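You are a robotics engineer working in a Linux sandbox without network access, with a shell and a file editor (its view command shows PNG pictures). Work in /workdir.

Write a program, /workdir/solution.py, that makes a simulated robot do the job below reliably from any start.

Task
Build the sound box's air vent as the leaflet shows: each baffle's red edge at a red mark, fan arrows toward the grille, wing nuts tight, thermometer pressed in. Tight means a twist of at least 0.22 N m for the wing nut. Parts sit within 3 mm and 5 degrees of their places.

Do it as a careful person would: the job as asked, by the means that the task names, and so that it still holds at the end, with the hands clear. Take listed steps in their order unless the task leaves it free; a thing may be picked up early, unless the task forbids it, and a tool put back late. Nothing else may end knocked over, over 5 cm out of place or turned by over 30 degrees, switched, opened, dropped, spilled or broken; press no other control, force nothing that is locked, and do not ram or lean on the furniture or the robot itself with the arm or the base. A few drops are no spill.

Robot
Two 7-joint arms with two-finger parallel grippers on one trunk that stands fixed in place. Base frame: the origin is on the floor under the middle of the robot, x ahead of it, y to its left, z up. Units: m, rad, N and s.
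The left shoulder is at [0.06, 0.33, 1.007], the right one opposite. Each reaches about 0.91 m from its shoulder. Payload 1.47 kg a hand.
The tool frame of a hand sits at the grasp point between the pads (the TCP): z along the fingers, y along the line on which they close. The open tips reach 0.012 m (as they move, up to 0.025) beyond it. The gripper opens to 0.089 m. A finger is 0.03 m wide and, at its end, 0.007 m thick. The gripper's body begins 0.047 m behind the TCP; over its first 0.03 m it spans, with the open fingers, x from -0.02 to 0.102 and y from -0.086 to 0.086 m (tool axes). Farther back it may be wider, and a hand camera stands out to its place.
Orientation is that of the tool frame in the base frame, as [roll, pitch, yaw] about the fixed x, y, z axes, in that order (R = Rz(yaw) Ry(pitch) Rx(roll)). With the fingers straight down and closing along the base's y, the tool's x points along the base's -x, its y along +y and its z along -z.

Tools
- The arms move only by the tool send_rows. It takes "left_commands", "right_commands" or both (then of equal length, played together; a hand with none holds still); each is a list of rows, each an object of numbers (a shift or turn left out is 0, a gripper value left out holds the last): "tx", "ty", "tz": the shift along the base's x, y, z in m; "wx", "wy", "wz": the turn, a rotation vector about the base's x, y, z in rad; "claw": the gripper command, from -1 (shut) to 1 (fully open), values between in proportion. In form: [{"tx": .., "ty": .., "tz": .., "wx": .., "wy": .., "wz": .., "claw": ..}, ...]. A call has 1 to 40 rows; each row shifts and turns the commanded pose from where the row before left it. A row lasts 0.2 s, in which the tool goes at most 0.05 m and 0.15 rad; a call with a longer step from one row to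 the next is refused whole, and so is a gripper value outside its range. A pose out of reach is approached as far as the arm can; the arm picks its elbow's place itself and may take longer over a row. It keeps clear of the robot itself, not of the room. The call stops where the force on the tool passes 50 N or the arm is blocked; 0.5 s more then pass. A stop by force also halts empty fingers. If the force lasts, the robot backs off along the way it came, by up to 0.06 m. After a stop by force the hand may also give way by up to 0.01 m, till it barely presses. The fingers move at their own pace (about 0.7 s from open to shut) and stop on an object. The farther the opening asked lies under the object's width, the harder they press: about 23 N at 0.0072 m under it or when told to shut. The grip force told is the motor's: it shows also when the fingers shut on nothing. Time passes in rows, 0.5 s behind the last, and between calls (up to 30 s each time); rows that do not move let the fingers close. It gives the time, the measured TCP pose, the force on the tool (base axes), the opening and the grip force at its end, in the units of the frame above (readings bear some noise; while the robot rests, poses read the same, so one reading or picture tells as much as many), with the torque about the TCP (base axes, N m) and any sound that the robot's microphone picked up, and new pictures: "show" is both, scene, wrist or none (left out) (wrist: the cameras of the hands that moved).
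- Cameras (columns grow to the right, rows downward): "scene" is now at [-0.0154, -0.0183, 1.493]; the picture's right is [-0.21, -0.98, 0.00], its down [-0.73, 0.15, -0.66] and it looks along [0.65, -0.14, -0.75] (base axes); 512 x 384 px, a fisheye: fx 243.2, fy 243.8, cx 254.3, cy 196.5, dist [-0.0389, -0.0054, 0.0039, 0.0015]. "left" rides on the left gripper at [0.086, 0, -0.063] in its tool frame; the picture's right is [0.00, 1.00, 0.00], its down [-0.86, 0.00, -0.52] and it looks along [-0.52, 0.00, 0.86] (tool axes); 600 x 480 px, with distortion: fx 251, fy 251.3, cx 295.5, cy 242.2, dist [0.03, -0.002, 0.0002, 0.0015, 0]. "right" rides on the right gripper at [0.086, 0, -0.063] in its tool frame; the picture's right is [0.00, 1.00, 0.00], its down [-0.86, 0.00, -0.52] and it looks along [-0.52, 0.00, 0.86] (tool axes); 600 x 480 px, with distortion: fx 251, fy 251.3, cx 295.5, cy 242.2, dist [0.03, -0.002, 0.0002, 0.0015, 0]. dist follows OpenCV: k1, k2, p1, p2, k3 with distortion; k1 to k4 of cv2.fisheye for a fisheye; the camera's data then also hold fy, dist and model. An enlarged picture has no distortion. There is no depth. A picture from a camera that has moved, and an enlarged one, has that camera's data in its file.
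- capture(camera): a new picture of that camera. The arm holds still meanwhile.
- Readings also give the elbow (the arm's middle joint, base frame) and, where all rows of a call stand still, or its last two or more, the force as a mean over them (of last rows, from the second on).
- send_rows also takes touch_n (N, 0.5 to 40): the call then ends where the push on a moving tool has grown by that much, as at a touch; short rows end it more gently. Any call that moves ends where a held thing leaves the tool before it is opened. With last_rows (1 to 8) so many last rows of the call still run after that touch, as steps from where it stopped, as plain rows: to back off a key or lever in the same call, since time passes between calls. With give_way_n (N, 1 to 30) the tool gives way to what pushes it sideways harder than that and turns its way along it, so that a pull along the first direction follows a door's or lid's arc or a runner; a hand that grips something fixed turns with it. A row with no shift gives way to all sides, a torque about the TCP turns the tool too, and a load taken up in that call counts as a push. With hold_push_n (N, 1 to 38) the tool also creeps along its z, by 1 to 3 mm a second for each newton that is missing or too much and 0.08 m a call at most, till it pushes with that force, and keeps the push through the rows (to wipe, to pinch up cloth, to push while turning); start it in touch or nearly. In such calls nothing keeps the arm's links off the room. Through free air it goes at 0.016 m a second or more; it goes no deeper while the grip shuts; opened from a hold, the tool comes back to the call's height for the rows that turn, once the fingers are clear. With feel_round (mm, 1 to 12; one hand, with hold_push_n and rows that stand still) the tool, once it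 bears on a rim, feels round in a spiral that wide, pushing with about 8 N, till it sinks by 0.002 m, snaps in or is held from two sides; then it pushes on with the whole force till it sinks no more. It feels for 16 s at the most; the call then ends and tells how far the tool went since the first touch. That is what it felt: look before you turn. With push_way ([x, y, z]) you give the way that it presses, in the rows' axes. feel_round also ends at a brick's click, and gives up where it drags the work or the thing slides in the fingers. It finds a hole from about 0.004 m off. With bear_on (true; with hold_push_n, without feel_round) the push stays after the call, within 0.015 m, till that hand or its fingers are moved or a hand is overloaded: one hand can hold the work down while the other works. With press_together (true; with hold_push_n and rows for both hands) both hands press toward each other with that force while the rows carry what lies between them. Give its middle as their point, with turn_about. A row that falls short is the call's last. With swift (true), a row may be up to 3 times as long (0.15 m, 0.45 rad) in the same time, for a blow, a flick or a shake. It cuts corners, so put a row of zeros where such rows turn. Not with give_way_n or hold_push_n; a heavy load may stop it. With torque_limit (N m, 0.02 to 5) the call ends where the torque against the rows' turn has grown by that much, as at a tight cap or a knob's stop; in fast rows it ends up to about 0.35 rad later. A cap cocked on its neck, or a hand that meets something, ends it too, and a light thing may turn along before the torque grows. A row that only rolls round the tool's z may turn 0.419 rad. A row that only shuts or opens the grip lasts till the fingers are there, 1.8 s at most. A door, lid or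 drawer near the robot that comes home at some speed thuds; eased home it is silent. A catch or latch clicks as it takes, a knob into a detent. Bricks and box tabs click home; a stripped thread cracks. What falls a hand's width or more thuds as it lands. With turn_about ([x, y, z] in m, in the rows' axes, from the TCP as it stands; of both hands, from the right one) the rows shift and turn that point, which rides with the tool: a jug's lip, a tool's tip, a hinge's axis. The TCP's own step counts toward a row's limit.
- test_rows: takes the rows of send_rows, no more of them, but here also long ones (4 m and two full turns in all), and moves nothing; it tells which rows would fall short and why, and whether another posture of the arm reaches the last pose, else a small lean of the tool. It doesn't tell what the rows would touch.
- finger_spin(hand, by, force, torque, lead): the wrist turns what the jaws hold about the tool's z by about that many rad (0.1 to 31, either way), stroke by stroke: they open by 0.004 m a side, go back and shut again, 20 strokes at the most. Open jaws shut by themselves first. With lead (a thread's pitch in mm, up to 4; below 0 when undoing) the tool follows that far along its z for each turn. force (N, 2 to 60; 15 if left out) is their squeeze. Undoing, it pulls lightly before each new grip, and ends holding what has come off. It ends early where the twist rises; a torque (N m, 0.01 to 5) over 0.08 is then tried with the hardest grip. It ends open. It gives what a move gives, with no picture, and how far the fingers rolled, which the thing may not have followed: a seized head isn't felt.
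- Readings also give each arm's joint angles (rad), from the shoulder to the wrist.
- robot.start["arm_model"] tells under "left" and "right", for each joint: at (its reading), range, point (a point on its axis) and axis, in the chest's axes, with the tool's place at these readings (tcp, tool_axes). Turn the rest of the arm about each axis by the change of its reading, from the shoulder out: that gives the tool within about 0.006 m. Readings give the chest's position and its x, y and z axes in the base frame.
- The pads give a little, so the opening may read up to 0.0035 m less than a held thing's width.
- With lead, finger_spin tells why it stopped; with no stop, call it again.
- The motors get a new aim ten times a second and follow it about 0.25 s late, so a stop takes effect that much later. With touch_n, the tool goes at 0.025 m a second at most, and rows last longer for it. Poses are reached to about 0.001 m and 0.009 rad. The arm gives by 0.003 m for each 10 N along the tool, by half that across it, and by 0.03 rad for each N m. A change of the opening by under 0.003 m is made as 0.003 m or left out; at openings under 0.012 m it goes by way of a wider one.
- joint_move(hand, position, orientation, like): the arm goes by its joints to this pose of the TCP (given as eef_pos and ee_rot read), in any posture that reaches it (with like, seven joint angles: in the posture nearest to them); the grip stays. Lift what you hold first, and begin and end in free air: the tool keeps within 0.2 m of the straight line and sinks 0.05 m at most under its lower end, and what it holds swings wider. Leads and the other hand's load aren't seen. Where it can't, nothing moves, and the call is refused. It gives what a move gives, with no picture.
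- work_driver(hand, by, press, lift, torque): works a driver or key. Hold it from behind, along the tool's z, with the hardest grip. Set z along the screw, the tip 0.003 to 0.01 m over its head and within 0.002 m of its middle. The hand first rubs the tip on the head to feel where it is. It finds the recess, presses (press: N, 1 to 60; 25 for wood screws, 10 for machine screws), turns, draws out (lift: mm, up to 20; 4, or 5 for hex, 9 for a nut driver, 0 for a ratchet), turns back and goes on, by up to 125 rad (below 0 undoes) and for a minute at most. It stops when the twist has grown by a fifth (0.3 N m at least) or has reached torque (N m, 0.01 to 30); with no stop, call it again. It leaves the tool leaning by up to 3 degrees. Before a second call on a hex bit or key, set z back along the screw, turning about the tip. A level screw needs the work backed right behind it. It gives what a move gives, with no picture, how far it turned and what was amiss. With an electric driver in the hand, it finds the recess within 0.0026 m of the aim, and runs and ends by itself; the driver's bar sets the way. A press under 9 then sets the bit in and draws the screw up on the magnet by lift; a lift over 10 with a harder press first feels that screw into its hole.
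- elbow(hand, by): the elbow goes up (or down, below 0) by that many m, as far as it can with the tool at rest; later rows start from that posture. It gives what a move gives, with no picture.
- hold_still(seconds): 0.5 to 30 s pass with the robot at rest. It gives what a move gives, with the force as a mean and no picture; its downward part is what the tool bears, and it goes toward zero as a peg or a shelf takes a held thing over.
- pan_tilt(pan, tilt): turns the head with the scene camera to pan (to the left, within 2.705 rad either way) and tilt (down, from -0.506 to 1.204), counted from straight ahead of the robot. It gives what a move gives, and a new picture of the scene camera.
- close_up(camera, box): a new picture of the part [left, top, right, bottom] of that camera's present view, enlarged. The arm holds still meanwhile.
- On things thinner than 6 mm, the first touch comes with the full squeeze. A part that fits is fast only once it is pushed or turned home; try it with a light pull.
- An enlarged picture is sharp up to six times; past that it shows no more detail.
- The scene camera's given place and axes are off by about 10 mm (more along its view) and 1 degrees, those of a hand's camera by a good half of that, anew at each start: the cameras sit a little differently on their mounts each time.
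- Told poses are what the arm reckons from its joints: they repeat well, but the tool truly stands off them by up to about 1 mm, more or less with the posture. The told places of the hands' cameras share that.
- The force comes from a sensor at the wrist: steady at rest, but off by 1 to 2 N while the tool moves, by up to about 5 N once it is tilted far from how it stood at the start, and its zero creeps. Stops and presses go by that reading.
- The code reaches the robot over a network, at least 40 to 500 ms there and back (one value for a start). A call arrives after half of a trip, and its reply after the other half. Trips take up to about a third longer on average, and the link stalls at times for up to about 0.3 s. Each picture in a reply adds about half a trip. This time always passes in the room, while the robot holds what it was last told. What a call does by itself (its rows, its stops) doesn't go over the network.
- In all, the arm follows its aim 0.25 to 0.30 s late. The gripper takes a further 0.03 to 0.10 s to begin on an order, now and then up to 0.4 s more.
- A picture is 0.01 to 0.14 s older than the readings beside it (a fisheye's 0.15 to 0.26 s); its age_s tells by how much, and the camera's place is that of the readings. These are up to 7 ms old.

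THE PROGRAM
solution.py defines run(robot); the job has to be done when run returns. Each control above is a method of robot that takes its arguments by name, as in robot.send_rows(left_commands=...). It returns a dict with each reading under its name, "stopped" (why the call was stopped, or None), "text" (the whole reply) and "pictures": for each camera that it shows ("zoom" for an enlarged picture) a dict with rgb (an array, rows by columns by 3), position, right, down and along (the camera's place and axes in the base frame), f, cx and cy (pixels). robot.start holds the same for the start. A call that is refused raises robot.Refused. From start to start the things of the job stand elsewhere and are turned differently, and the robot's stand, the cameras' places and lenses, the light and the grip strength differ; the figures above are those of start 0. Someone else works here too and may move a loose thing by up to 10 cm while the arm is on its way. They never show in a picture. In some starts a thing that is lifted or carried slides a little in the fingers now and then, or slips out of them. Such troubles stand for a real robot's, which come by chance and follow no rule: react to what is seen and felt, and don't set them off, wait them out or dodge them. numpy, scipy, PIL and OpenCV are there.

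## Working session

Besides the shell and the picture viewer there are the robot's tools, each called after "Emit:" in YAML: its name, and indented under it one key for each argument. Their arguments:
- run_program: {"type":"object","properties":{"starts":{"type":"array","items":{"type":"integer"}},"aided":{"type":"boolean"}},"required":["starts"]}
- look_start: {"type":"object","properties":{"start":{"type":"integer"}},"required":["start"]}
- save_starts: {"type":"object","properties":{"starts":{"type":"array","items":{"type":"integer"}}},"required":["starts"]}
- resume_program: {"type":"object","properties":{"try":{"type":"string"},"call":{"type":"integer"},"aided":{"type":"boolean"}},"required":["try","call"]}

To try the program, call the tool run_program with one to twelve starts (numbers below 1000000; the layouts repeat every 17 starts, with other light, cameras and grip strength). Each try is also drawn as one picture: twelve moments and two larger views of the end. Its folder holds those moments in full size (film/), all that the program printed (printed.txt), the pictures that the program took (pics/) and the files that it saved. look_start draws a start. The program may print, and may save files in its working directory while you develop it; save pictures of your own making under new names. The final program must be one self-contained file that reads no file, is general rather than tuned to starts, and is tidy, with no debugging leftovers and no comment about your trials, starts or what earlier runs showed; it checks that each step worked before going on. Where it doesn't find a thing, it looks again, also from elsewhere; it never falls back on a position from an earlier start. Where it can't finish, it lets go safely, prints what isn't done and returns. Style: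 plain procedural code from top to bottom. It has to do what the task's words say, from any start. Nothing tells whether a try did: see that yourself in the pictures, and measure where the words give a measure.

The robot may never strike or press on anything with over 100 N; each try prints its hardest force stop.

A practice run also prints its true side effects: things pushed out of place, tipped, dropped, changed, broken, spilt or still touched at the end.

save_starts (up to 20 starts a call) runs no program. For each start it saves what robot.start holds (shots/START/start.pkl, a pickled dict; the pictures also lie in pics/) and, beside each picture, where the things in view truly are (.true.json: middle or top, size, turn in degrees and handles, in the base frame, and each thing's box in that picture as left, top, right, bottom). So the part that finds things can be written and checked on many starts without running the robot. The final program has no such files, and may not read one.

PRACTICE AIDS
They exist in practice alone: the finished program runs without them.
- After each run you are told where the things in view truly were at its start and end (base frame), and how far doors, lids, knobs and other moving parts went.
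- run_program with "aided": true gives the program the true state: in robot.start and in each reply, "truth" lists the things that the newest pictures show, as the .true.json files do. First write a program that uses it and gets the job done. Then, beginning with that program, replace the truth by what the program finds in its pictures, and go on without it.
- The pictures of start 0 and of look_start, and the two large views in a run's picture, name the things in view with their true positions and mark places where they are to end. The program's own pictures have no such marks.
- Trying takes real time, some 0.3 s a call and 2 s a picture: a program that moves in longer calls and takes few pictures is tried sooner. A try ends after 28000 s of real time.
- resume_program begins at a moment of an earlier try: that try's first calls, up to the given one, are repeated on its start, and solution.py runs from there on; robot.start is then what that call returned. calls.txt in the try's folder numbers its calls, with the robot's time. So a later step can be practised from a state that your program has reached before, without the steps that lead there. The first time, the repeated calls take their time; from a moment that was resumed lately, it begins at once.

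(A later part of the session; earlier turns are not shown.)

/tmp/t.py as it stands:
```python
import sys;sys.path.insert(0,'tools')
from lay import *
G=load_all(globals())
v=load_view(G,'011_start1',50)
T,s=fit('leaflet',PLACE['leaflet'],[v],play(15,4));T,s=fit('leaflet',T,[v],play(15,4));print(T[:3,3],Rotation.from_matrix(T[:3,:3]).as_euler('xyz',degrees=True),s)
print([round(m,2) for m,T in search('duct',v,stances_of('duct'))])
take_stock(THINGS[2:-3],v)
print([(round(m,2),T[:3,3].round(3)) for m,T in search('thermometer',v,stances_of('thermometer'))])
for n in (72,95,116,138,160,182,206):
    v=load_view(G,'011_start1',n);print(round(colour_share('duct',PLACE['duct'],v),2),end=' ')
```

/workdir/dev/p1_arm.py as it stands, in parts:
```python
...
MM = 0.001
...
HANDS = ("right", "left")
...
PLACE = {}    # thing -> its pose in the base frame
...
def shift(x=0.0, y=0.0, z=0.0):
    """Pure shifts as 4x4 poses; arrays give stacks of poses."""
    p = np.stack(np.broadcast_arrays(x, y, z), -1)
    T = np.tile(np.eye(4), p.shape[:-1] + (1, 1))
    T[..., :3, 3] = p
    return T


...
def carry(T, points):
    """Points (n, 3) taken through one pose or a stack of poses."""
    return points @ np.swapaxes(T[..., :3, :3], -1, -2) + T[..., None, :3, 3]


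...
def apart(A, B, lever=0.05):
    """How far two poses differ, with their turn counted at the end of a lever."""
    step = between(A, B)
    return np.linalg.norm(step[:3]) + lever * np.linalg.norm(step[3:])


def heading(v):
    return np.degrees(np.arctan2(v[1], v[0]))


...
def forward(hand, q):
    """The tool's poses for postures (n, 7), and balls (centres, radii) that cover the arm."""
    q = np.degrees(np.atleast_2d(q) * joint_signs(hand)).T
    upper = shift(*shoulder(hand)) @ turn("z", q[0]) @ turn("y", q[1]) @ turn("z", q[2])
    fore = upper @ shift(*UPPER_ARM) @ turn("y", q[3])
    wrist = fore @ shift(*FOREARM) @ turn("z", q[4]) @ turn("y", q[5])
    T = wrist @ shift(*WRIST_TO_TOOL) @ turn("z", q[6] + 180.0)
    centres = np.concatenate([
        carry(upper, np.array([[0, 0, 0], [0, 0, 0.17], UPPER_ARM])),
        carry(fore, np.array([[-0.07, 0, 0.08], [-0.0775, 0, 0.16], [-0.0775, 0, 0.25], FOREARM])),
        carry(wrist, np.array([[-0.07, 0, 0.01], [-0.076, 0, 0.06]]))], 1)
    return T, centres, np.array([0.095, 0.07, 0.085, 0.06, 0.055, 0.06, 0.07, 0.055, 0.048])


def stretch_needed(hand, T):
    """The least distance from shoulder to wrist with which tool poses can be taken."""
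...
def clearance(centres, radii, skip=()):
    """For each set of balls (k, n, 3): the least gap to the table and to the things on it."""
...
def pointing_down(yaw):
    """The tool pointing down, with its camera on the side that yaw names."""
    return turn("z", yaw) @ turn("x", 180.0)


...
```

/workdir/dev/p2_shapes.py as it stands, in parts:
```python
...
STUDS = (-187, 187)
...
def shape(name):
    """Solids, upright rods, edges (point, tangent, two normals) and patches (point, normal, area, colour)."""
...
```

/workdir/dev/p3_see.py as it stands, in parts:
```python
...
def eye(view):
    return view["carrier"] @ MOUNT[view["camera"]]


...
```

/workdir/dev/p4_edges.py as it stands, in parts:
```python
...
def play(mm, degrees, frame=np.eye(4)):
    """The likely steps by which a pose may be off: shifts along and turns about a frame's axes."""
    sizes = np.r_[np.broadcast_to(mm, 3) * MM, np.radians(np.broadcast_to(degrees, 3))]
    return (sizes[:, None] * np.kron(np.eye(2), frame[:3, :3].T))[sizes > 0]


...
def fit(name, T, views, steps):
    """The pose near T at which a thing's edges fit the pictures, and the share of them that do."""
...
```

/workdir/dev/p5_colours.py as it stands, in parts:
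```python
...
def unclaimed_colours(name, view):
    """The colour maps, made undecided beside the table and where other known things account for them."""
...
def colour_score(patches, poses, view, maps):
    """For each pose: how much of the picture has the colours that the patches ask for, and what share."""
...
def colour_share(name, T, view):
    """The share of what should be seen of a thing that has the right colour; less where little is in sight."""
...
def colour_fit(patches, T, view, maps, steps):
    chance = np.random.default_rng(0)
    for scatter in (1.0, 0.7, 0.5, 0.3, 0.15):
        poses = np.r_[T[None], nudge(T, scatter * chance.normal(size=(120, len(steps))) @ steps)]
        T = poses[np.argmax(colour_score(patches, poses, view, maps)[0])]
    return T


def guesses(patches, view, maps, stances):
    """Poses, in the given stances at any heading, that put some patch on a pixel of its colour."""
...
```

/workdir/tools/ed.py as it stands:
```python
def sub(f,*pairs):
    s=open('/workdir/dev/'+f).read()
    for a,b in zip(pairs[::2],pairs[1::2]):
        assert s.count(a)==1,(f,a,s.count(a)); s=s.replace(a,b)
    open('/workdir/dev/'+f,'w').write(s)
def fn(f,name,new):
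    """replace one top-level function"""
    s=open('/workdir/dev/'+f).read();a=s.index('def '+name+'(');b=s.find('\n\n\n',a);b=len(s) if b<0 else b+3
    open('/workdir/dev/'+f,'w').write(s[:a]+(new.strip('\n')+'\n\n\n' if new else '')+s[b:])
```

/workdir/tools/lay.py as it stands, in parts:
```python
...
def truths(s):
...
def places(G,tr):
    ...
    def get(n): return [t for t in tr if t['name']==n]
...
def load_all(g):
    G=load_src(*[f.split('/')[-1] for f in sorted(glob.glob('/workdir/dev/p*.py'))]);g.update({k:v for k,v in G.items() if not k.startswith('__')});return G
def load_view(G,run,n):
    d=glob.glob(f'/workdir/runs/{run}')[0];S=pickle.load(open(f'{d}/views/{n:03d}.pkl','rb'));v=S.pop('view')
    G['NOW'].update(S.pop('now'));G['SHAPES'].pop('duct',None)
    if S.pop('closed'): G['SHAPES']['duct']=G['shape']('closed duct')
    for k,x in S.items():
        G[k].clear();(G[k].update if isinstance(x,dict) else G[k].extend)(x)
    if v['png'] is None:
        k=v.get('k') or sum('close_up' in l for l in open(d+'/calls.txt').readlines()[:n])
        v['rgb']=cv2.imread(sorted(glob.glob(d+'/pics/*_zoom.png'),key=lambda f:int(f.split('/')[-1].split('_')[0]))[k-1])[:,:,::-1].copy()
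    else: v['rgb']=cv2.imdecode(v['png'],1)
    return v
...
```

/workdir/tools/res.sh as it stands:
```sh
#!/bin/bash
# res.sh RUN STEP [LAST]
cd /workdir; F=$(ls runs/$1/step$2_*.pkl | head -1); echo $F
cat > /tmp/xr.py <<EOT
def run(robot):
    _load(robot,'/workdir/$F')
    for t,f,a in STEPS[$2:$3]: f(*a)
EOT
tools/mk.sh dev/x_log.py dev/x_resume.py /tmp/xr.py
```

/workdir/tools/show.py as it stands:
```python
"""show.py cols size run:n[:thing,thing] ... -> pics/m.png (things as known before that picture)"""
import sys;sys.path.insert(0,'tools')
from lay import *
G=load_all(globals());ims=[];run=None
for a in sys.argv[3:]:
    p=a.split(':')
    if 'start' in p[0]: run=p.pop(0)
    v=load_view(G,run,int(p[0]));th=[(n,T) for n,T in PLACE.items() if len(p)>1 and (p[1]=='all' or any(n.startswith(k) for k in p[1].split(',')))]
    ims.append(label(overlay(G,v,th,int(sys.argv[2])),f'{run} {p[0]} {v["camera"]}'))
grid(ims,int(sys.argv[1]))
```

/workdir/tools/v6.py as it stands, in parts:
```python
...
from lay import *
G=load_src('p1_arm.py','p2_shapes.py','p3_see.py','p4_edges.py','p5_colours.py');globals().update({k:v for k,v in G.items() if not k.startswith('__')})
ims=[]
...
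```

Emit:
resume_program:
  try: "011_start1"
  call: 214
  aided: true

```text
start 1: the program ran to its end; ended at 723 s after 225 calls; force stops 0; side effects: none; picture: runs/012_start1/film.png
truly, at the start (base frame, m): plywood duct middle [0.581, -0.095, 0.79], turned -87.0 degrees; green grille middle [0.408, -0.412, 0.781], turned -89.0 degrees; fan middle [0.357, -0.592, 0.776], turned 136.0 degrees; baffle board middle [0.447, 0.319, 0.781], turned -78.0 degrees; baffle board middle [0.458, 0.271, 0.781], turned -78.0 degrees; baffle board middle [0.468, 0.222, 0.781], turned -78.0 degrees; baffle board middle [0.479, 0.173, 0.781], turned -78.0 degrees; dust filter middle [0.407, -0.352, 0.781], turned -89.0 degrees; duct lid middle [0.352, -0.094, 0.746], turned -91.0 degrees; wing nut middle [0.624, -0.345, 0.799], turned 8.0 degrees; wing nut middle [0.631, -0.399, 0.799], turned 8.0 degrees; dial thermometer middle [0.525, -0.541, 0.742], turned 26.0 degrees; baffle holder middle [0.463, 0.246, 0.741], turned -78.0 degrees; fan holder middle [0.408, -0.417, 0.741], turned -89.0 degrees; wing nut holder middle [0.632, -0.404, 0.762], turned -82.0 degrees
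truly, at the end (base frame, m): plywood duct middle [0.581, -0.095, 0.79], turned -87.0 degrees; baffle board middle [0.579, -0.039, 0.786], turned -87.0 degrees; baffle board middle [0.584, -0.135, 0.786], turned -87.0 degrees; baffle board middle [0.581, -0.087, 0.786], turned 93.0 degrees; baffle board middle [0.585, -0.183, 0.786], turned 93.0 degrees; duct lid middle [0.581, -0.095, 0.851], turned -87.0 degrees; wing nut middle [0.572, 0.092, 0.853], turned -86.0 degrees; dial thermometer middle [0.577, -0.015, 0.823], turned 36.0 degrees; leaflet middle [0.826, -0.129, 0.863], turned -82.0 degrees; baffle holder middle [0.463, 0.246, 0.741], turned -78.0 degrees; wing nut holder middle [0.632, -0.404, 0.762], turned -82.0 degrees
```

```bash
cd /workdir; L=runs/012_start1/log.txt; grep -v '  \. ' $L | cut -c1-190; grep -n "STEP" $L | cut -c1-30; awk '/STEP 8/,/STEP 9/' $L | grep '  \. ' | cut -c1-200 | sed -n '14,26p;60,200p'
```

```text
[214 355] STEP 7 put_on_lid () real 213 cpu 1
[214 355] PLAN lid right to duct cost 0.3 grasp (0.0 0.0 36.5 | 180.0 0.0 0.0) 0.4s
[223 369] fit follow lid [('r', 223)] share 0.99 d (0.2 -0.9 -0.3 | -0.1 0.0 -0.1) ERR(-0.4 0.3 0.8 yaw 0 tilt 0/0)
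[223 369] fit follow lid [('r', 223)] share 0.99 d (0.0 -0.0 -0.1 | -0.0 0.0 0.0) ERR(-0.4 0.3 0.7 yaw 0 tilt 0/0)
[223 369] FOLLOW lid True colour 0.99
[233 383] fit anchor duct [('l', 233)] share 0.84 d (-2.5 -1.3 -0.1 | 0.1 -0.0 0.1) ERR(-2.8 -1.0 -0.0 yaw -0 tilt 0/0)
[234 383] fit anchor duct [('s', 234)] share 0.91 d (0.2 -0.4 -0.3 | 0.0 -0.0 -0.0) ERR(-0.1 -0.1 -0.3 yaw -0 tilt 0/0)
[234 383] fit sight_load lid [('r', 232), ('l', 233), ('s', 234)] share 0.97 d (-0.0 0.5 -0.2 | -0.2 0.1 -0.3) ERR(-0.4 0.7 0.4 yaw -0 tilt 0/0)
[236 388] LOWER lid -0.0
[239 391] fit follow lid [('r', 239)] share 0.91 d (0.3 0.1 0.0 | -0.1 0.0 -0.2) ERR(-0.1 1.5 0.6 yaw -0 tilt 0/0)
[239 391] fit follow lid [('r', 239)] share 0.92 d (0.0 0.0 0.0 | -0.0 0.0 0.0) ERR(-0.1 1.5 0.6 yaw -0 tilt 0/0)
[239 391] FOLLOW lid True colour 1.00
[239 391] STEP 8 screw_on_nut (-187,) real 241 cpu 3
[239 391] PLAN wing nut 2 right to duct cost 0.2 grasp (-0.0 -0.0 36.5 | 180.0 0.0 180.0) 0.2s
[246 398] fit follow wing nut 2 [('r', 246)] share 0.91 d (0.4 0.0 -0.0 | -0.0 -0.0 -0.2) ERR(0.5 -0.4 0.5 yaw -1 tilt 0/0)
[246 398] fit follow wing nut 2 [('r', 246)] share 0.91 d (-0.0 -0.0 -0.0 | -0.0 -0.0 0.0) ERR(0.5 -0.4 0.5 yaw -0 tilt 0/0)
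[246 398] FOLLOW wing nut 2 True colour 1.00
[255 413] fit follow duct [('r', 255)] share 1.00 d (0.8 -1.1 0.1 | -0.0 -0.0 -0.2) ERR(0.5 -0.8 0.1 yaw -0 tilt 0/0)
[255 413] fit follow duct [('r', 255)] share 1.00 d (0.1 -0.1 0.0 | -0.0 -0.0 -0.0) ERR(0.5 -0.8 0.1 yaw -0 tilt 0/0)
[255 413] FOLLOW duct True colour 1.00
[258 416] fit screw_on_nut stud [('r', 256), ('r', 258)] share 0.86 d (0.6 0.7 0.4 | 0.0 0.0 0.0) 
[314 521] STEP 9 screw_on_nut (187,) real 389 cpu 4
[314 521] PLAN wing nut 1 right to duct cost 0.6 grasp (0.0 0.0 36.5 | 180.0 0.0 0.0) 0.2s
[321 528] fit follow wing nut 1 [('r', 321)] share 0.93 d (0.1 -0.2 -0.0 | -0.0 -0.0 -0.2) ERR(-0.3 -0.2 0.6 yaw -0 tilt 0/0)
[321 528] fit follow wing nut 1 [('r', 321)] share 0.93 d (-0.0 -0.0 -0.0 | -0.0 -0.0 -0.0) ERR(-0.3 -0.2 0.6 yaw -0 tilt 0/0)
[321 528] FOLLOW wing nut 1 True colour 1.00
[330 544] fit follow duct [('r', 330)] share 0.99 d (-1.1 0.0 -0.0 | 0.0 0.0 0.2) ERR(-0.6 -0.8 0.1 yaw -0 tilt 0/0)
[330 544] fit follow duct [('r', 330)] share 0.99 d (-0.1 0.0 -0.0 | 0.0 0.0 -0.0) ERR(-0.6 -0.8 0.1 yaw -0 tilt 0/0)
[330 544] FOLLOW duct True colour 0.99
[333 547] fit screw_on_nut stud [('r', 331), ('r', 333)] share 0.76 d (-0.2 0.4 0.4 | 0.0 0.0 0.0) 
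[389 652] STEP 10 press_in_thermometer () real 538 cpu 5
[389 652] PLAN thermometer right to duct cost 1.5 grasp (0.0 12.3 10.3 | 180.0 -50.0 -90.0) 0.3s
[398 664] fit follow thermometer [('r', 398)] share 0.98 d (-0.5 0.1 0.3 | -0.0 -0.0 1.2) ERR(-0.7 0.3 -0.1 yaw -1 tilt 73/73)
[398 664] fit follow thermometer [('r', 398)] share 0.97 d (0.2 -0.4 0.2 | -0.0 -0.0 -0.1) ERR(-0.5 -0.1 0.1 yaw -1 tilt 73/73)
[398 664] FOLLOW thermometer True colour 0.87
[408 681] fit follow duct [('r', 408)] share 0.99 d (0.4 1.5 0.0 | 0.1 -0.0 0.0) ERR(-0.2 0.6 0.1 yaw -0 tilt 0/0)
[408 681] fit follow duct [('r', 408)] share 0.99 d (0.0 0.0 0.0 | 0.0 -0.0 0.0) ERR(-0.2 0.6 0.2 yaw -0 tilt 0/0)
[408 681] FOLLOW duct True colour 0.98
[410 681] fit anchor duct [('l', 410)] share 0.97 d (-2.7 -0.8 0.3 | -0.1 -0.1 -0.1) ERR(-2.9 -0.1 0.4 yaw -0 tilt 0/0)
[411 681] fit anchor duct [('s', 411)] share 0.96 d (-0.2 -1.0 -0.1 | 0.0 -0.0 -0.0) ERR(-0.4 -0.4 0.0 yaw -0 tilt 0/0)
[411 681] fit sight_load thermometer [('r', 409), ('l', 410), ('s', 411)] share 0.83 d (0.2 -0.2 -0.3 | 1.3 0.2 -0.0) ERR(0.1 0.2 -0.9 yaw -5 tilt 1/0)
[413 688] LOWER thermometer -2.4
[439 723] fit follow thermometer [('r', 439)] share 0.96 d (-0.6 0.2 0.1 | -0.0 0.0 -0.0) ERR(-0.8 0.7 -1.7 yaw -3 tilt 0/0)
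[439 723] fit follow thermometer [('r', 439)] share 0.97 d (0.0 -0.0 0.1 | -0.0 0.0 -0.0) ERR(-0.8 0.6 -1.6 yaw -3 tilt 0/0)
[439 723] FOLLOW thermometer True colour 0.83
1:[214 355] STEP 7 put_on_lid 
33:[239 391] STEP 8 screw_on_n
113:[314 521] STEP 9 screw_on_
193:[389 652] STEP 10 press_in
[254 413]   . send_ r  (589.6 -281.6 917.3 | 180.0 -0.1 -85.5) F [0.4, 0.4, -0.7] M [-0.06, 0.05, 0.0] w 3.2 g 25.5  
[257 416]   . send_ r  (589.7 -281.5 917.6 | 179.9 0.1 94.3) F [0.1, 0.3, -0.2] M [-0.05, 0.01, 0.0] w 3.2 g 24.7  
[259 419]   . send_ r  (590.8 -281.7 891.9 | 179.9 0.1 94.3) F [0.0, 0.3, 0.0] M [-0.05, -0.01, 0.0] w 3.2 g 25.6  
[260 421]   . send_ r {'touch_n': 3} (590.7 -281.5 886.7 | 179.9 0.1 94.3) F [0.0, 0.2, -0.1] M [0.02, 0.03, 0.01] w 3.2 g 25.6 STOP stopped in row 7 (right hand): the force on the tool changed by as 
[261 424]   . send_ r {'torque_limit': 0.12} (591.0 -282.3 886.1 | 179.9 -0.1 -85.6) F [-0.7, -2.3, 0.0] M [-0.05, 0.03, 0.04] w 3.2 g 25.9  
[262 425]   . send_ r  (590.9 -282.0 886.4 | 179.9 0.0 -85.6) F [0.1, 0.1, 0.0] M [-0.02, 0.02, 0.0] w 48.4 g 0.0  
[263 428]   . send_ r  (591.1 -281.3 886.5 | -179.9 0.2 94.4) F [-0.1, 0.0, -0.4] M [0.0, -0.02, 0.0] w 48.4 g 0.1  
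[264 429]   . send_ r  (590.9 -281.3 886.4 | -179.8 0.1 94.4) F [-0.2, 0.1, -0.3] M [-0.02, 0.07, 0.01] w 3.2 g 25.5  
[265 432]   . send_ r {'torque_limit': 0.12} (591.0 -282.7 885.8 | -179.8 0.1 -85.7) F [-1.0, -2.4, 0.1] M [-0.04, 0.01, 0.02] w 3.2 g 25.4  
[266 433]   . send_ r  (590.7 -282.1 885.4 | -179.8 0.1 -85.7) F [0.0, -0.1, 0.1] M [0.01, -0.01, 0.01] w 48.4 g 0.0  
[267 436]   . send_ r  (590.7 -281.8 885.8 | -180.0 0.0 94.6) F [0.2, 0.3, 0.3] M [-0.04, 0.03, 0.0] w 48.4 g 0.1  
[268 437]   . send_ r  (590.6 -281.8 885.8 | -180.0 0.0 94.5) F [-0.2, 0.1, -0.1] M [-0.01, -0.04, -0.01] w 3.2 g 25.5  
[269 440]   . send_ r {'torque_limit': 0.12} (590.7 -282.3 885.3 | -179.9 -0.1 -85.8) F [-1.1, -2.2, 2.3] M [0.01, 0.05, 0.04] w 3.2 g 25.5  
[303 507]   . send_ r  (591.0 -281.5 877.8 | -179.8 0.0 94.4) F [-0.1, -0.2, -0.6] M [0.04, -0.02, 0.0] w 48.4 g 0.0  
[304 509]   . send_ r  (591.1 -281.3 878.3 | -179.9 0.0 94.4) F [0.3, 0.1, -0.2] M [0.02, -0.02, 0.08] w 3.2 g 25.2  
[305 510]   . send_ r {'torque_limit': 0.12} (591.3 -281.3 878.3 | -179.9 0.0 80.9) F [-0.1, 0.2, -0.1] M [-0.02, -0.06, -0.12] w 3.2 g 25.6 STOP stopped in row 3 (right hand): the torque grew by the 
[306 511]   . send_ r  (591.3 -281.3 878.3 | -179.9 0.0 78.0) F [0.2, -0.4, -0.2] M [0.05, 0.0, 0.12] w 3.2 g 25.4  
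[307 512]   . send_ r  (591.4 -281.4 878.3 | -179.9 -0.1 74.7) F [-0.2, 0.0, 0.2] M [-0.08, -0.04, 0.16] w 3.2 g 25.3  
[308 514]   . send_ r  (591.4 -281.4 878.3 | -179.9 -0.1 71.3) F [-0.4, -0.5, -0.2] M [-0.06, 0.02, 0.2] w 3.2 g 25.0  
[309 515]   . send_ r  (591.4 -281.4 878.3 | -179.9 0.0 67.9) F [-0.2, -0.4, -0.3] M [0.14, -0.09, 0.2] w 3.2 g 25.2  
[310 516]   . send_ r  (591.4 -281.4 878.3 | -179.9 -0.1 64.3) F [0.1, 0.0, -0.1] M [-0.02, 0.01, 0.3] w 3.6 g 25.7  
[311 517]   . send_ r  (591.4 -281.4 878.3 | 180.0 -0.1 61.0) F [-1.3, -1.5, 0.3] M [0.09, -0.04, 0.24] w 3.6 g 25.5  
[312 518]   . send_ r  (591.3 -281.5 878.3 | -180.0 -0.1 57.7) F [0.5, 0.5, -0.2] M [-0.2, 0.07, 0.39] w 3.6 g 25.7  
[313 520]   . send_ r  (591.3 -281.5 878.3 | -180.0 -0.1 57.1) F [0.1, -0.1, -0.2] M [0.02, 0.0, 0.0] w 12.8 g 0.1  
[314 521]   . send_ r  (591.2 -281.3 918.8 | -180.0 -0.1 57.1) F [-0.1, 0.2, -0.4] M [-0.02, -0.02, 0.0] w 12.8 g 0.0  
```

```bash
cd /workdir; L=runs/012_start1/log.txt; awk '/STEP 10/,/xxxx/' $L | grep '  \. ' | cut -c1-200 | sed -n '10,200p'
```

```text
[400 669]   . send_ r {'touch_n': 4} (540.5 -575.7 766.9 | -179.9 22.9 -65.3) F [0.1, 0.3, -0.2] M [-0.01, 0.01, 0.01] w 53.6 g 0.2  
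[401 670]   . send_ r  (540.5 -575.8 767.1 | -179.9 22.9 -65.3) F [0.1, 0.4, 0.0] M [-0.02, 0.02, 0.02] w 41.6 g 27.7  
[402 672]   . send_ r  (540.3 -575.7 796.7 | -179.9 22.9 -65.3) F [-0.1, 0.5, -0.5] M [-0.04, -0.02, 0.01] w 41.6 g 28.0  
[403 673]   . joint r  (540.2 -575.6 937.6 | -179.9 22.9 -65.3) F [0.2, 0.2, -0.8] M [0.01, 0.04, 0.02] w 41.6 g 27.4  
[404 676]   . joint r  (621.8 -321.3 974.4 | 157.4 -9.9 -57.1) F [-0.1, 0.1, -0.3] M [-0.01, -0.03, 0.01] w 41.6 g 27.6  
[405 678]   . joint r  (569.7 -5.8 1078.5 | -179.8 -49.9 -57.4) F [0.2, 0.9, -0.7] M [-0.16, 0.0, -0.1] w 41.6 g 28.4  
[406 680]   . joint r  (569.4 -5.3 939.0 | 179.7 -50.2 -56.9) F [-0.3, 0.5, -0.9] M [-0.14, -0.04, -0.04] w 41.6 g 28.1  
[407 681]   . hold_ r  (570.2 -5.6 939.3 | 179.7 -50.2 -56.9) F [-0.1, 0.3, -0.6] M [-0.1, -0.02, -0.03] w 41.6 g 27.8  
[412 683]   . send_ r {'touch_n': 4} (569.3 -3.6 936.2 | 179.2 -51.3 -56.5) F [0.0, 0.5, -0.4] M [-0.1, 0.0, -0.06] w 41.6 g 28.2  
[413 688]   . send_ r {'touch_n': 5} (569.6 -3.5 871.8 | 179.2 -51.2 -56.5) F [0.3, 0.2, -0.6] M [-0.09, 0.02, -0.06] w 41.6 g 27.4  
[414 690]   . send_ r  (569.6 -3.4 872.0 | 179.2 -51.2 -56.5) F [0.2, 0.4, -0.2] M [-0.11, 0.0, -0.06] w 52.0 g 0.0  
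[415 691]   . send_ r  (553.4 22.6 896.8 | 179.2 -51.2 -56.5) F [0.2, 0.1, -0.1] M [-0.07, 0.01, -0.04] w 52.0 g 0.1  
[416 693]   . send_ r  (553.4 22.6 896.8 | 179.2 -51.2 -56.5) F [0.1, 0.1, -0.3] M [-0.09, -0.01, -0.05] w 0.0 g 21.0  
[417 694]   . joint r  (553.4 23.8 957.4 | 179.3 -51.2 -56.5) F [0.2, 0.1, -0.5] M [-0.11, -0.02, -0.04] w 0.0 g 20.5  
[418 696]   . joint r  (576.8 -14.5 974.4 | -179.9 0.0 -56.5) F [0.3, 0.2, -0.1] M [-0.03, 0.05, -0.01] w 0.0 g 20.6  
[419 696]   . joint r  (577.1 -14.3 914.8 | -179.9 0.0 -56.5) F [-0.1, 0.3, -0.2] M [-0.05, -0.01, 0.0] w 0.0 g 21.1  
[420 698]   . hold_ r  (577.1 -14.6 914.9 | -179.9 0.0 -56.5) F [-0.1, 0.2, -0.2] M [-0.03, -0.02, 0.0] w 0.0 g 21.2  
[421 701]   . send_ r {'touch_n': 3} (577.5 -14.1 887.6 | -179.9 0.0 -56.6) F [0.2, 0.5, 0.4] M [-0.09, 0.05, 0.0] w 0.0 g 20.5 STOP stopped in row 16 (right hand): the force on the tool changed by as
[422 703]   . send_ r  (577.6 -14.0 887.6 | -179.9 0.0 -56.6) F [0.6, 0.7, 2.3] M [-0.09, 0.05, 0.0] w 0.0 g 21.6  
[423 704]   . send_ r  (577.7 -13.9 887.6 | -179.9 0.0 -56.6) F [-0.1, 0.3, 4.0] M [-0.11, 0.08, 0.0] w 0.0 g 21.7  
[424 705]   . send_ r  (577.5 -13.9 887.5 | -179.7 -0.1 -56.6) F [0.9, 0.3, 4.7] M [-0.1, 0.04, 0.0] w 0.0 g 21.7  
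[425 706]   . send_ r  (577.8 -13.8 887.5 | -179.7 0.0 -56.5) F [-0.5, 0.7, 7.4] M [-0.08, 0.11, 0.0] w 0.0 g 21.6  
[426 708]   . send_ r  (577.8 -13.8 887.5 | -179.6 0.0 -56.5) F [0.0, 0.5, 8.6] M [-0.09, 0.06, 0.0] w 0.0 g 22.3  
[427 709]   . send_ r  (577.8 -13.8 887.4 | -179.6 0.0 -56.5) F [-0.4, 0.3, 10.1] M [-0.13, 0.08, 0.0] w 0.0 g 21.3  
[428 710]   . send_ r  (577.8 -13.8 887.4 | -179.5 0.0 -56.6) F [-1.0, -0.3, 11.3] M [-0.11, 0.13, 0.0] w 0.0 g 21.9  
[429 712]   . send_ r  (577.9 -13.8 887.4 | -179.5 0.0 -56.6) F [-1.8, -0.6, 12.9] M [-0.14, 0.14, -0.01] w 0.0 g 22.1  
[430 713]   . send_ r  (578.0 -13.7 887.3 | -179.5 0.0 -56.6) F [-3.0, -1.5, 15.6] M [-0.16, 0.19, -0.01] w 0.0 g 22.0  
[431 714]   . send_ r  (577.5 -14.2 886.4 | -179.6 0.0 -56.6) F [-4.0, -2.1, 16.5] M [-0.17, 0.19, 0.0] w 0.0 g 21.8  snap
[432 715]   . send_ r  (577.5 -14.2 886.4 | -179.5 0.0 -56.6) F [-4.3, -2.3, 17.5] M [-0.14, 0.16, -0.01] w 0.0 g 22.0  
[433 716]   . send_ r  (577.5 -14.2 886.4 | -179.5 0.0 -56.6) F [-5.0, -2.7, 19.1] M [-0.15, 0.18, 0.0] w 0.0 g 21.8  
[434 718]   . send_ r  (577.6 -14.1 886.3 | -179.5 0.0 -56.6) F [-5.9, -3.2, 20.7] M [-0.16, 0.17, -0.01] w 0.0 g 21.8  
[435 719]   . send_ r  (577.6 -14.1 886.3 | -179.4 0.0 -56.6) F [-6.5, -3.6, 22.0] M [-0.17, 0.21, -0.01] w 0.0 g 21.9  
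[436 720]   . send_ r  (577.7 -14.1 886.3 | -179.4 0.0 -56.6) F [-8.1, -4.3, 24.8] M [-0.23, 0.23, -0.01] w 0.0 g 21.9  
[437 722]   . send_ r  (577.7 -14.0 886.3 | -179.4 0.0 -56.6) F [-8.8, -5.1, 26.5] M [-0.2, 0.26, -0.01] w 0.0 g 22.0  
[438 723]   . send_ r  (575.9 -14.8 933.7 | -179.9 0.0 -56.6) F [0.1, 0.4, -0.1] M [-0.05, 0.01, -0.01] w 0.0 g 20.7  
```

View /workdir/runs/012_start1/film.png

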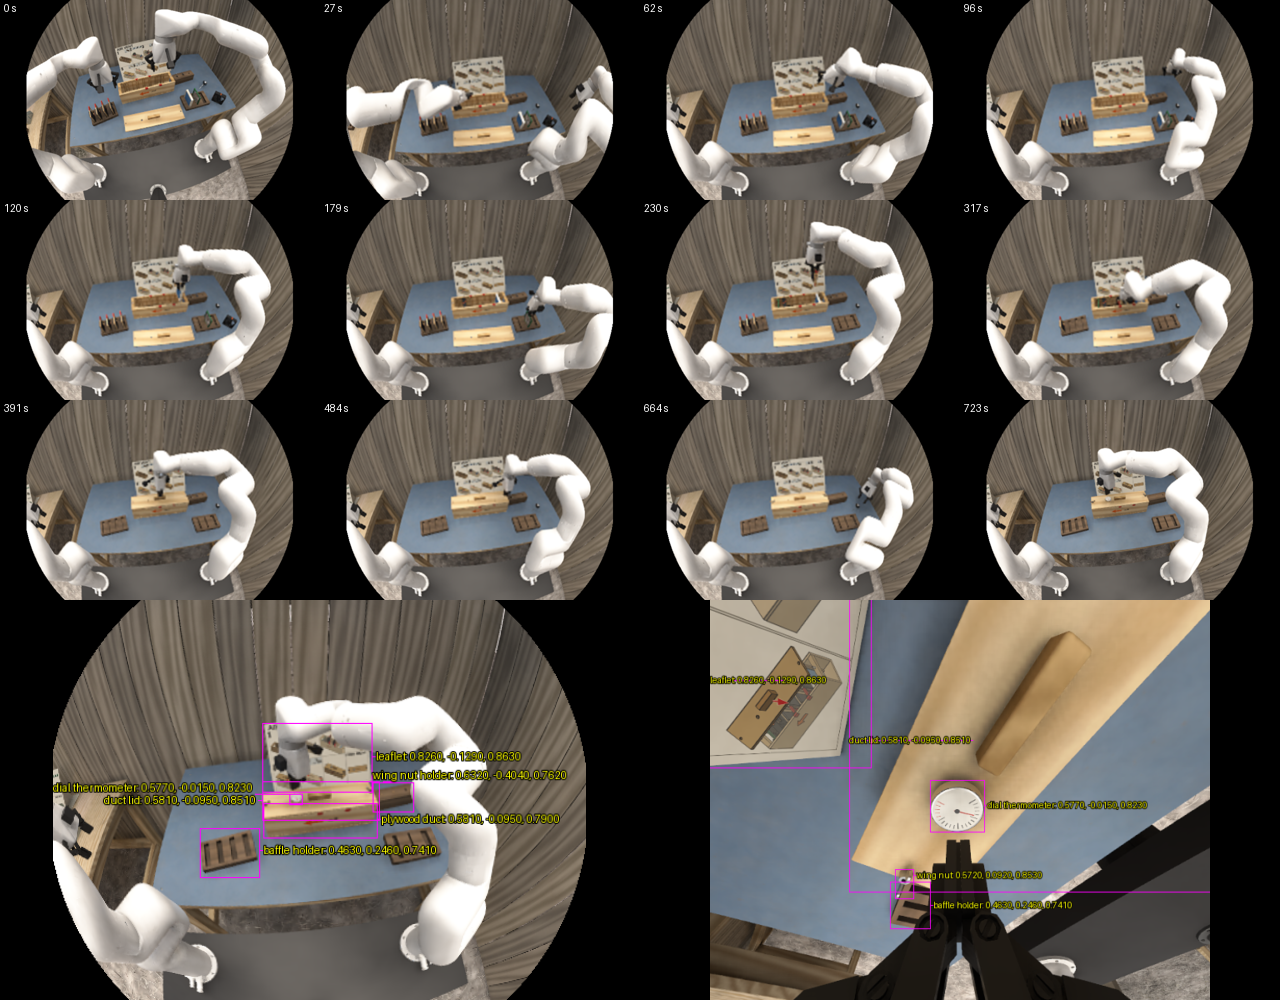

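```bash
cd /workdir
cat > /tmp/e.py <<'EOF'
import sys;sys.path.insert(0,'tools')
from ed import *
sub('p1_arm.py','np.array([0.095, 0.07,','np.array([0.125, 0.07,')
fn('p5_colours.py','search','''
def best_by_place(poses, scores, size, each):
    """Poses in the order of their scores, but only so many out of each square of the table."""
    poses = poses[np.argsort(-scores)]
    cell = np.floor(poses[:, :2, 3] / size) @ [1000, 1]
    keep = [np.flatnonzero(cell == k)[:each] for k in np.unique(cell)]
    return poses[np.sort(np.concatenate(keep))] if keep else poses


def search(name, view, stances, tries=9):
    """The poses at which a picture may show a thing, each with its merit from 0 to 1, the best first."""
    patches, radius, maps = shape(name)["patches"], shape(name)["radius"], unclaimed_colours(name, view)
    poses = guesses(patches, view, maps, stances)
    few = np.concatenate([np.random.default_rng(0).permutation(patches[patches[:, 7] == colour])[:24]
                          for colour in np.unique(patches[:, 7])])
    for some, keep in ((few, 4000), (patches, 1500)):
        poses = best_by_place(poses, colour_score(some, poses, view, maps)[0], 2 * radius, keep // 4)[:keep]
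    size, found = np.clip(0.1 * radius / MM, 3, 12), []
    while len(poses) and len(found) < tries:
        T = colour_fit(patches, poses[0], view, maps, play((size, size, 0), (0, 0, 6)))
        T, share = fit(name, T, [view], play((size / 2, size / 2, 1), (0.3, 0.3, 5)))
        found.append((share * colour_share(name, T, view), T))
        if sum(apart(T, other, 0.0) < radius for _, other in found) > 3:
            poses = poses[np.linalg.norm((poses - poses[0])[:, :3, 3], axis=1) > radius]
        else:
            poses = poses[np.linalg.norm(carry(poses - poses[0], radius * np.eye(3)), axis=2).max(1) > 0.3 * radius]
    return sorted(found, key=lambda item: -item[0])
''')
EOF
python3 /tmp/e.py; OMP_NUM_THREADS=1 python3 /tmp/t.py
cat > /tmp/t2.py <<'EOF'
import sys;sys.path.insert(0,'tools')
from lay import *
G=load_all(globals())
for s in range(17):
    PLACE.clear();PLACE.update(places(G,truths(s)));D=PLACE['duct']
    print(s,D[:2,3],round(heading(D[:,0])),[round(min(stretch_needed(h,D@shift(x*MM,0,.1865)@pointing_down(0)) for h in HANDS),3) for x in STUDS],'gap',clearance(carry(D,shape('duct')['hull'])[None],0.,['duct','table']).round(3), 'th',PLACE['thermometer'][:3,3].round(3) if 'thermometer' in PLACE else '')
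EOF
python3 /tmp/t2.py | sed 's/np.float64//g'; python3 tools/show.py 3 640 012_start1:256 258 409:ther 410 411:ther 439
```

```text
[ 0.80835065 -0.13227052  0.86624358] [ 59.93035059  -0.57495683 -83.46914528] 0.89
[np.float64(0.91), np.float64(0.69), np.float64(0.69), np.float64(0.24), np.float64(0.19), np.float64(0.08), np.float64(0.05), np.float64(0.05)]
[(np.float64(0.44), array([ 0.536, -0.57 ,  0.751])), (np.float64(0.44), array([ 0.536, -0.57 ,  0.751])), (np.float64(0.15), array([ 0.538, -0.564,  0.752])), (np.float64(0.11), array([0.271, 0.065, 0.751])), (np.float64(0.1), array([0.272, 0.066, 0.751])), (np.float64(0.1), array([ 0.27 , -0.168,  0.751])), (np.float64(0.06), array([0.272, 0.061, 0.751])), (np.float64(0.06), array([0.273, 0.061, 0.751])), (np.float64(0.03), array([ 0.388, -0.059,  0.806]))]
0.91 0.81 0.81 0.93 0.91 0.91 0.87 0 [ 0.694 -0.141] 88 [(0.573), (0.644)] gap [0.037] th [ 0.678 -0.609  0.752]
1 [ 0.581 -0.095] 93 [(0.483), (0.512)] gap [0.022] th [ 0.539 -0.569  0.752]
2 [ 0.645 -0.036] 76 [(0.5), (0.601)] gap [0.05] th [ 0.803 -0.281  0.752]
3 [ 0.6   -0.144] 108 [(0.545), (0.514)] gap [0.023] th [ 0.73  -0.458  0.752]
4 [0.599 0.008] 87 [(0.499), (0.514)] gap [0.026] th [ 0.812 -0.359  0.752]
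5 [ 0.699 -0.002] 101 [(0.634), (0.567)] gap [0.019] th [ 0.855 -0.362  0.752]
6 [ 0.706 -0.009] 106 [(0.655), (0.562)] gap [0.018] th [ 0.818 -0.413  0.752]
7 [ 0.62  -0.136] 77 [(0.469), (0.61)] gap [0.023] th [ 0.599 -0.525  0.806]
8 [ 0.589 -0.161] 86 [(0.467), (0.568)] gap [0.019] th [ 0.84  -0.518  0.752]
9 [0.717 0.014] 93 [(0.629), (0.605)] gap [0.036] th [ 0.745 -0.504  0.752]
10 [ 0.557 -0.053] 106 [(0.506), (0.442)] gap [0.048] th [ 0.709 -0.41   0.752]
11 [ 0.632 -0.06 ] 102 [(0.563), (0.52)] gap [0.026] th [ 0.777 -0.404  0.752]
12 [ 0.63  -0.056] 88 [(0.518), (0.556)] gap [0.018] th [ 0.76  -0.464  0.752]
13 [ 0.634 -0.161] 86 [(0.51), (0.606)] gap [0.039] th [ 0.676 -0.572  0.752]
14 [ 0.642 -0.043] -101 [(0.591), (0.505)] gap [0.018] th [ 0.787 -0.519  0.736]
15 [ 0.601 -0.109] 101 [(0.526), (0.515)] gap [0.024] th [ 0.813 -0.466  0.752]
16 [ 0.586 -0.137] 93 [(0.486), (0.535)] gap [0.042] th [ 0.678 -0.61   0.752]
```

View /workdir/pics/m.png

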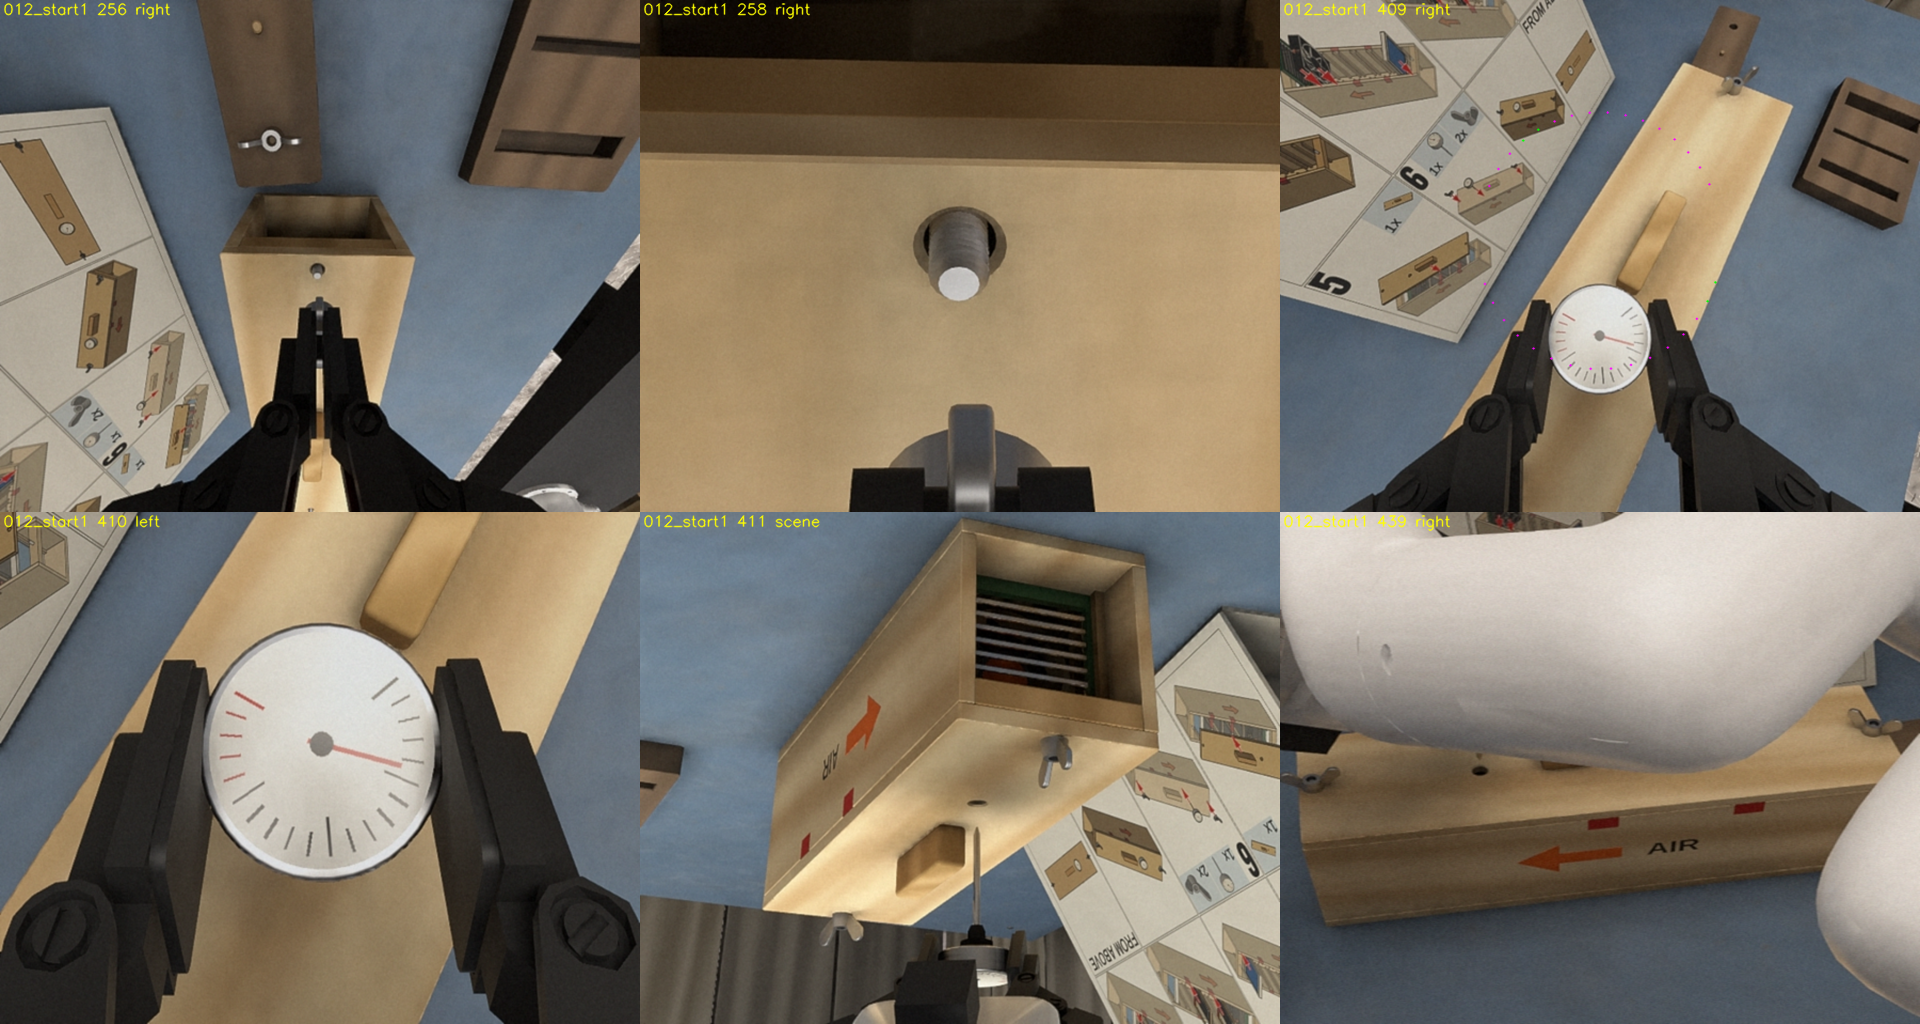

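```bash
cd /workdir; python3 - <<'EOF'
s=open('tools/lay.py').read()
s=s.replace("""        v['rgb']=cv2.imread(sorted(glob.glob(d+'/pics/*_zoom.png'),key=lambda f:int(f.split('/')[-1].split('_')[0]))[k-1])[:,:,::-1].copy()
""","""        F=sorted(glob.glob(d+'/pics/*_zoom.png'),key=lambda f:int(f.split('/')[-1].split('_')[0]))
        last=pickle.load(open(max(glob.glob(d+'/views/*'),key=lambda f:int(f.split('/')[-1][:-4])),'rb'))['view'].get('k',len(F))
        v['rgb']=cv2.imread(F[k-1+len(F)-last])[:,:,::-1].copy()
""")
open('tools/lay.py','w').write(s)
EOF
L=runs/012_start1/log.txt; awk '/STEP 8/,/STEP 10/' $L | grep "torque_limit\|touch_n': 3" | cut -c1-170
```

```text
[260 421]   . send_ r {'touch_n': 3} (590.7 -281.5 886.7 | 179.9 0.1 94.3) F [0.0, 0.2, -0.1] M [0.02, 0.03, 0.01] w 3.2 g 25.6 STOP stopped in row 7 (right hand): the fo
[261 424]   . send_ r {'torque_limit': 0.12} (591.0 -282.3 886.1 | 179.9 -0.1 -85.6) F [-0.7, -2.3, 0.0] M [-0.05, 0.03, 0.04] w 3.2 g 25.9  
[265 432]   . send_ r {'torque_limit': 0.12} (591.0 -282.7 885.8 | -179.8 0.1 -85.7) F [-1.0, -2.4, 0.1] M [-0.04, 0.01, 0.02] w 3.2 g 25.4  
[269 440]   . send_ r {'torque_limit': 0.12} (590.7 -282.3 885.3 | -179.9 -0.1 -85.8) F [-1.1, -2.2, 2.3] M [0.01, 0.05, 0.04] w 3.2 g 25.5  
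[273 447]   . send_ r {'torque_limit': 0.12} (590.8 -282.8 883.8 | -179.9 0.1 -85.6) F [-0.4, -2.4, -0.1] M [-0.03, 0.05, 0.02] w 3.2 g 24.8  
[277 456]   . send_ r {'torque_limit': 0.12} (591.0 -282.3 883.4 | -180.0 0.1 -85.5) F [-1.0, -2.6, -0.2] M [-0.01, 0.0, 0.03] w 3.2 g 25.2  
[281 463]   . send_ r {'torque_limit': 0.12} (591.1 -282.3 882.8 | -180.0 0.1 -85.5) F [-0.7, -2.8, -0.3] M [0.01, 0.0, 0.01] w 3.2 g 25.1  
[285 471]   . send_ r {'torque_limit': 0.12} (590.8 -282.4 881.6 | -179.9 0.1 -85.6) F [-0.3, -2.8, -0.1] M [-0.01, 0.1, 0.03] w 3.2 g 25.2  
[289 479]   . send_ r {'torque_limit': 0.12} (590.9 -282.6 880.8 | -179.9 0.2 -85.7) F [-0.5, -2.4, 0.0] M [-0.05, 0.07, 0.0] w 3.2 g 25.2  
[293 487]   . send_ r {'torque_limit': 0.12} (591.0 -281.9 879.8 | -179.9 0.0 -85.4) F [0.3, 0.1, -0.1] M [0.0, 0.04, -0.03] w 3.2 g 25.3  
[297 495]   . send_ r {'torque_limit': 0.12} (590.9 -282.2 879.5 | -179.9 0.1 -85.8) F [-0.9, -1.7, 2.0] M [-0.03, 0.03, 0.04] w 3.2 g 25.3  
[301 504]   . send_ r {'torque_limit': 0.12} (590.9 -282.7 878.5 | -180.0 0.1 -85.3) F [-0.4, -2.4, -0.2] M [-0.04, 0.08, 0.06] w 3.2 g 25.2  
[305 510]   . send_ r {'torque_limit': 0.12} (591.3 -281.3 878.3 | -179.9 0.0 80.9) F [-0.1, 0.2, -0.1] M [-0.02, -0.06, -0.12] w 3.2 g 25.6 STOP stopped in row 3 (right 
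[335 552]   . send_ r {'touch_n': 3} (570.8 91.7 886.2 | -179.8 0.0 129.4) F [-1.0, -0.3, 0.1] M [0.02, -0.04, 0.0] w 3.2 g 25.6 STOP stopped in row 6 (right hand): the f
[336 554]   . send_ r {'torque_limit': 0.12} (571.5 91.0 885.9 | 179.9 -0.1 -50.4) F [0.4, -0.1, -0.1] M [-0.03, 0.03, -0.01] w 3.2 g 25.4  
[340 562]   . send_ r {'torque_limit': 0.12} (570.8 91.3 884.7 | -180.0 0.1 -50.3) F [0.0, 0.0, -0.2] M [0.04, 0.0, 0.01] w 3.2 g 25.1  
[344 570]   . send_ r {'torque_limit': 0.12} (570.4 91.1 884.4 | -179.6 -0.1 -50.3) F [0.4, 0.6, -0.4] M [-0.05, 0.01, 0.0] w 3.2 g 25.2  
[348 578]   . send_ r {'torque_limit': 0.12} (571.0 91.7 884.3 | -179.8 0.0 -50.5) F [-0.4, -0.1, 2.4] M [-0.04, 0.04, 0.03] w 3.2 g 24.8  
[352 586]   . send_ r {'torque_limit': 0.12} (571.0 91.4 882.8 | -179.7 -0.0 -50.3) F [-0.2, 0.1, -0.3] M [-0.05, 0.01, 0.0] w 3.2 g 25.8  
[356 594]   . send_ r {'torque_limit': 0.12} (571.2 91.2 881.8 | -180.0 0.0 -50.4) F [0.0, 0.0, 0.2] M [0.01, 0.02, 0.01] w 3.2 g 24.9  
[360 602]   . send_ r {'torque_limit': 0.12} (570.9 91.5 881.6 | -179.8 0.1 -50.7) F [-0.2, 0.6, 2.4] M [-0.05, 0.05, 0.03] w 3.2 g 25.2  
[364 610]   . send_ r {'torque_limit': 0.12} (570.8 91.8 880.6 | -179.8 0.1 -50.1) F [0.6, 0.6, -0.3] M [0.02, 0.09, -0.02] w 3.2 g 25.5  
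[368 618]   . send_ r {'torque_limit': 0.12} (570.9 91.8 880.2 | -179.8 0.0 -50.5) F [-0.2, -0.3, 2.5] M [0.03, 0.04, 0.03] w 3.2 g 25.1  
[372 626]   . send_ r {'torque_limit': 0.12} (571.4 91.5 878.9 | -179.9 0.0 -50.3) F [0.3, -0.3, -0.2] M [0.0, 0.07, 0.0] w 3.2 g 24.9  
[376 634]   . send_ r {'torque_limit': 0.12} (570.9 91.2 878.4 | -179.7 0.0 -50.2) F [-0.4, -0.1, 2.4] M [-0.07, -0.04, 0.07] w 3.2 g 25.5  
[380 640]   . send_ r {'torque_limit': 0.12} (571.2 91.5 878.9 | 179.9 0.0 117.1) F [-0.3, 1.5, 0.7] M [-0.25, -0.11, -0.18] w 3.2 g 25.4 STOP stopped in row 2 (right han
```

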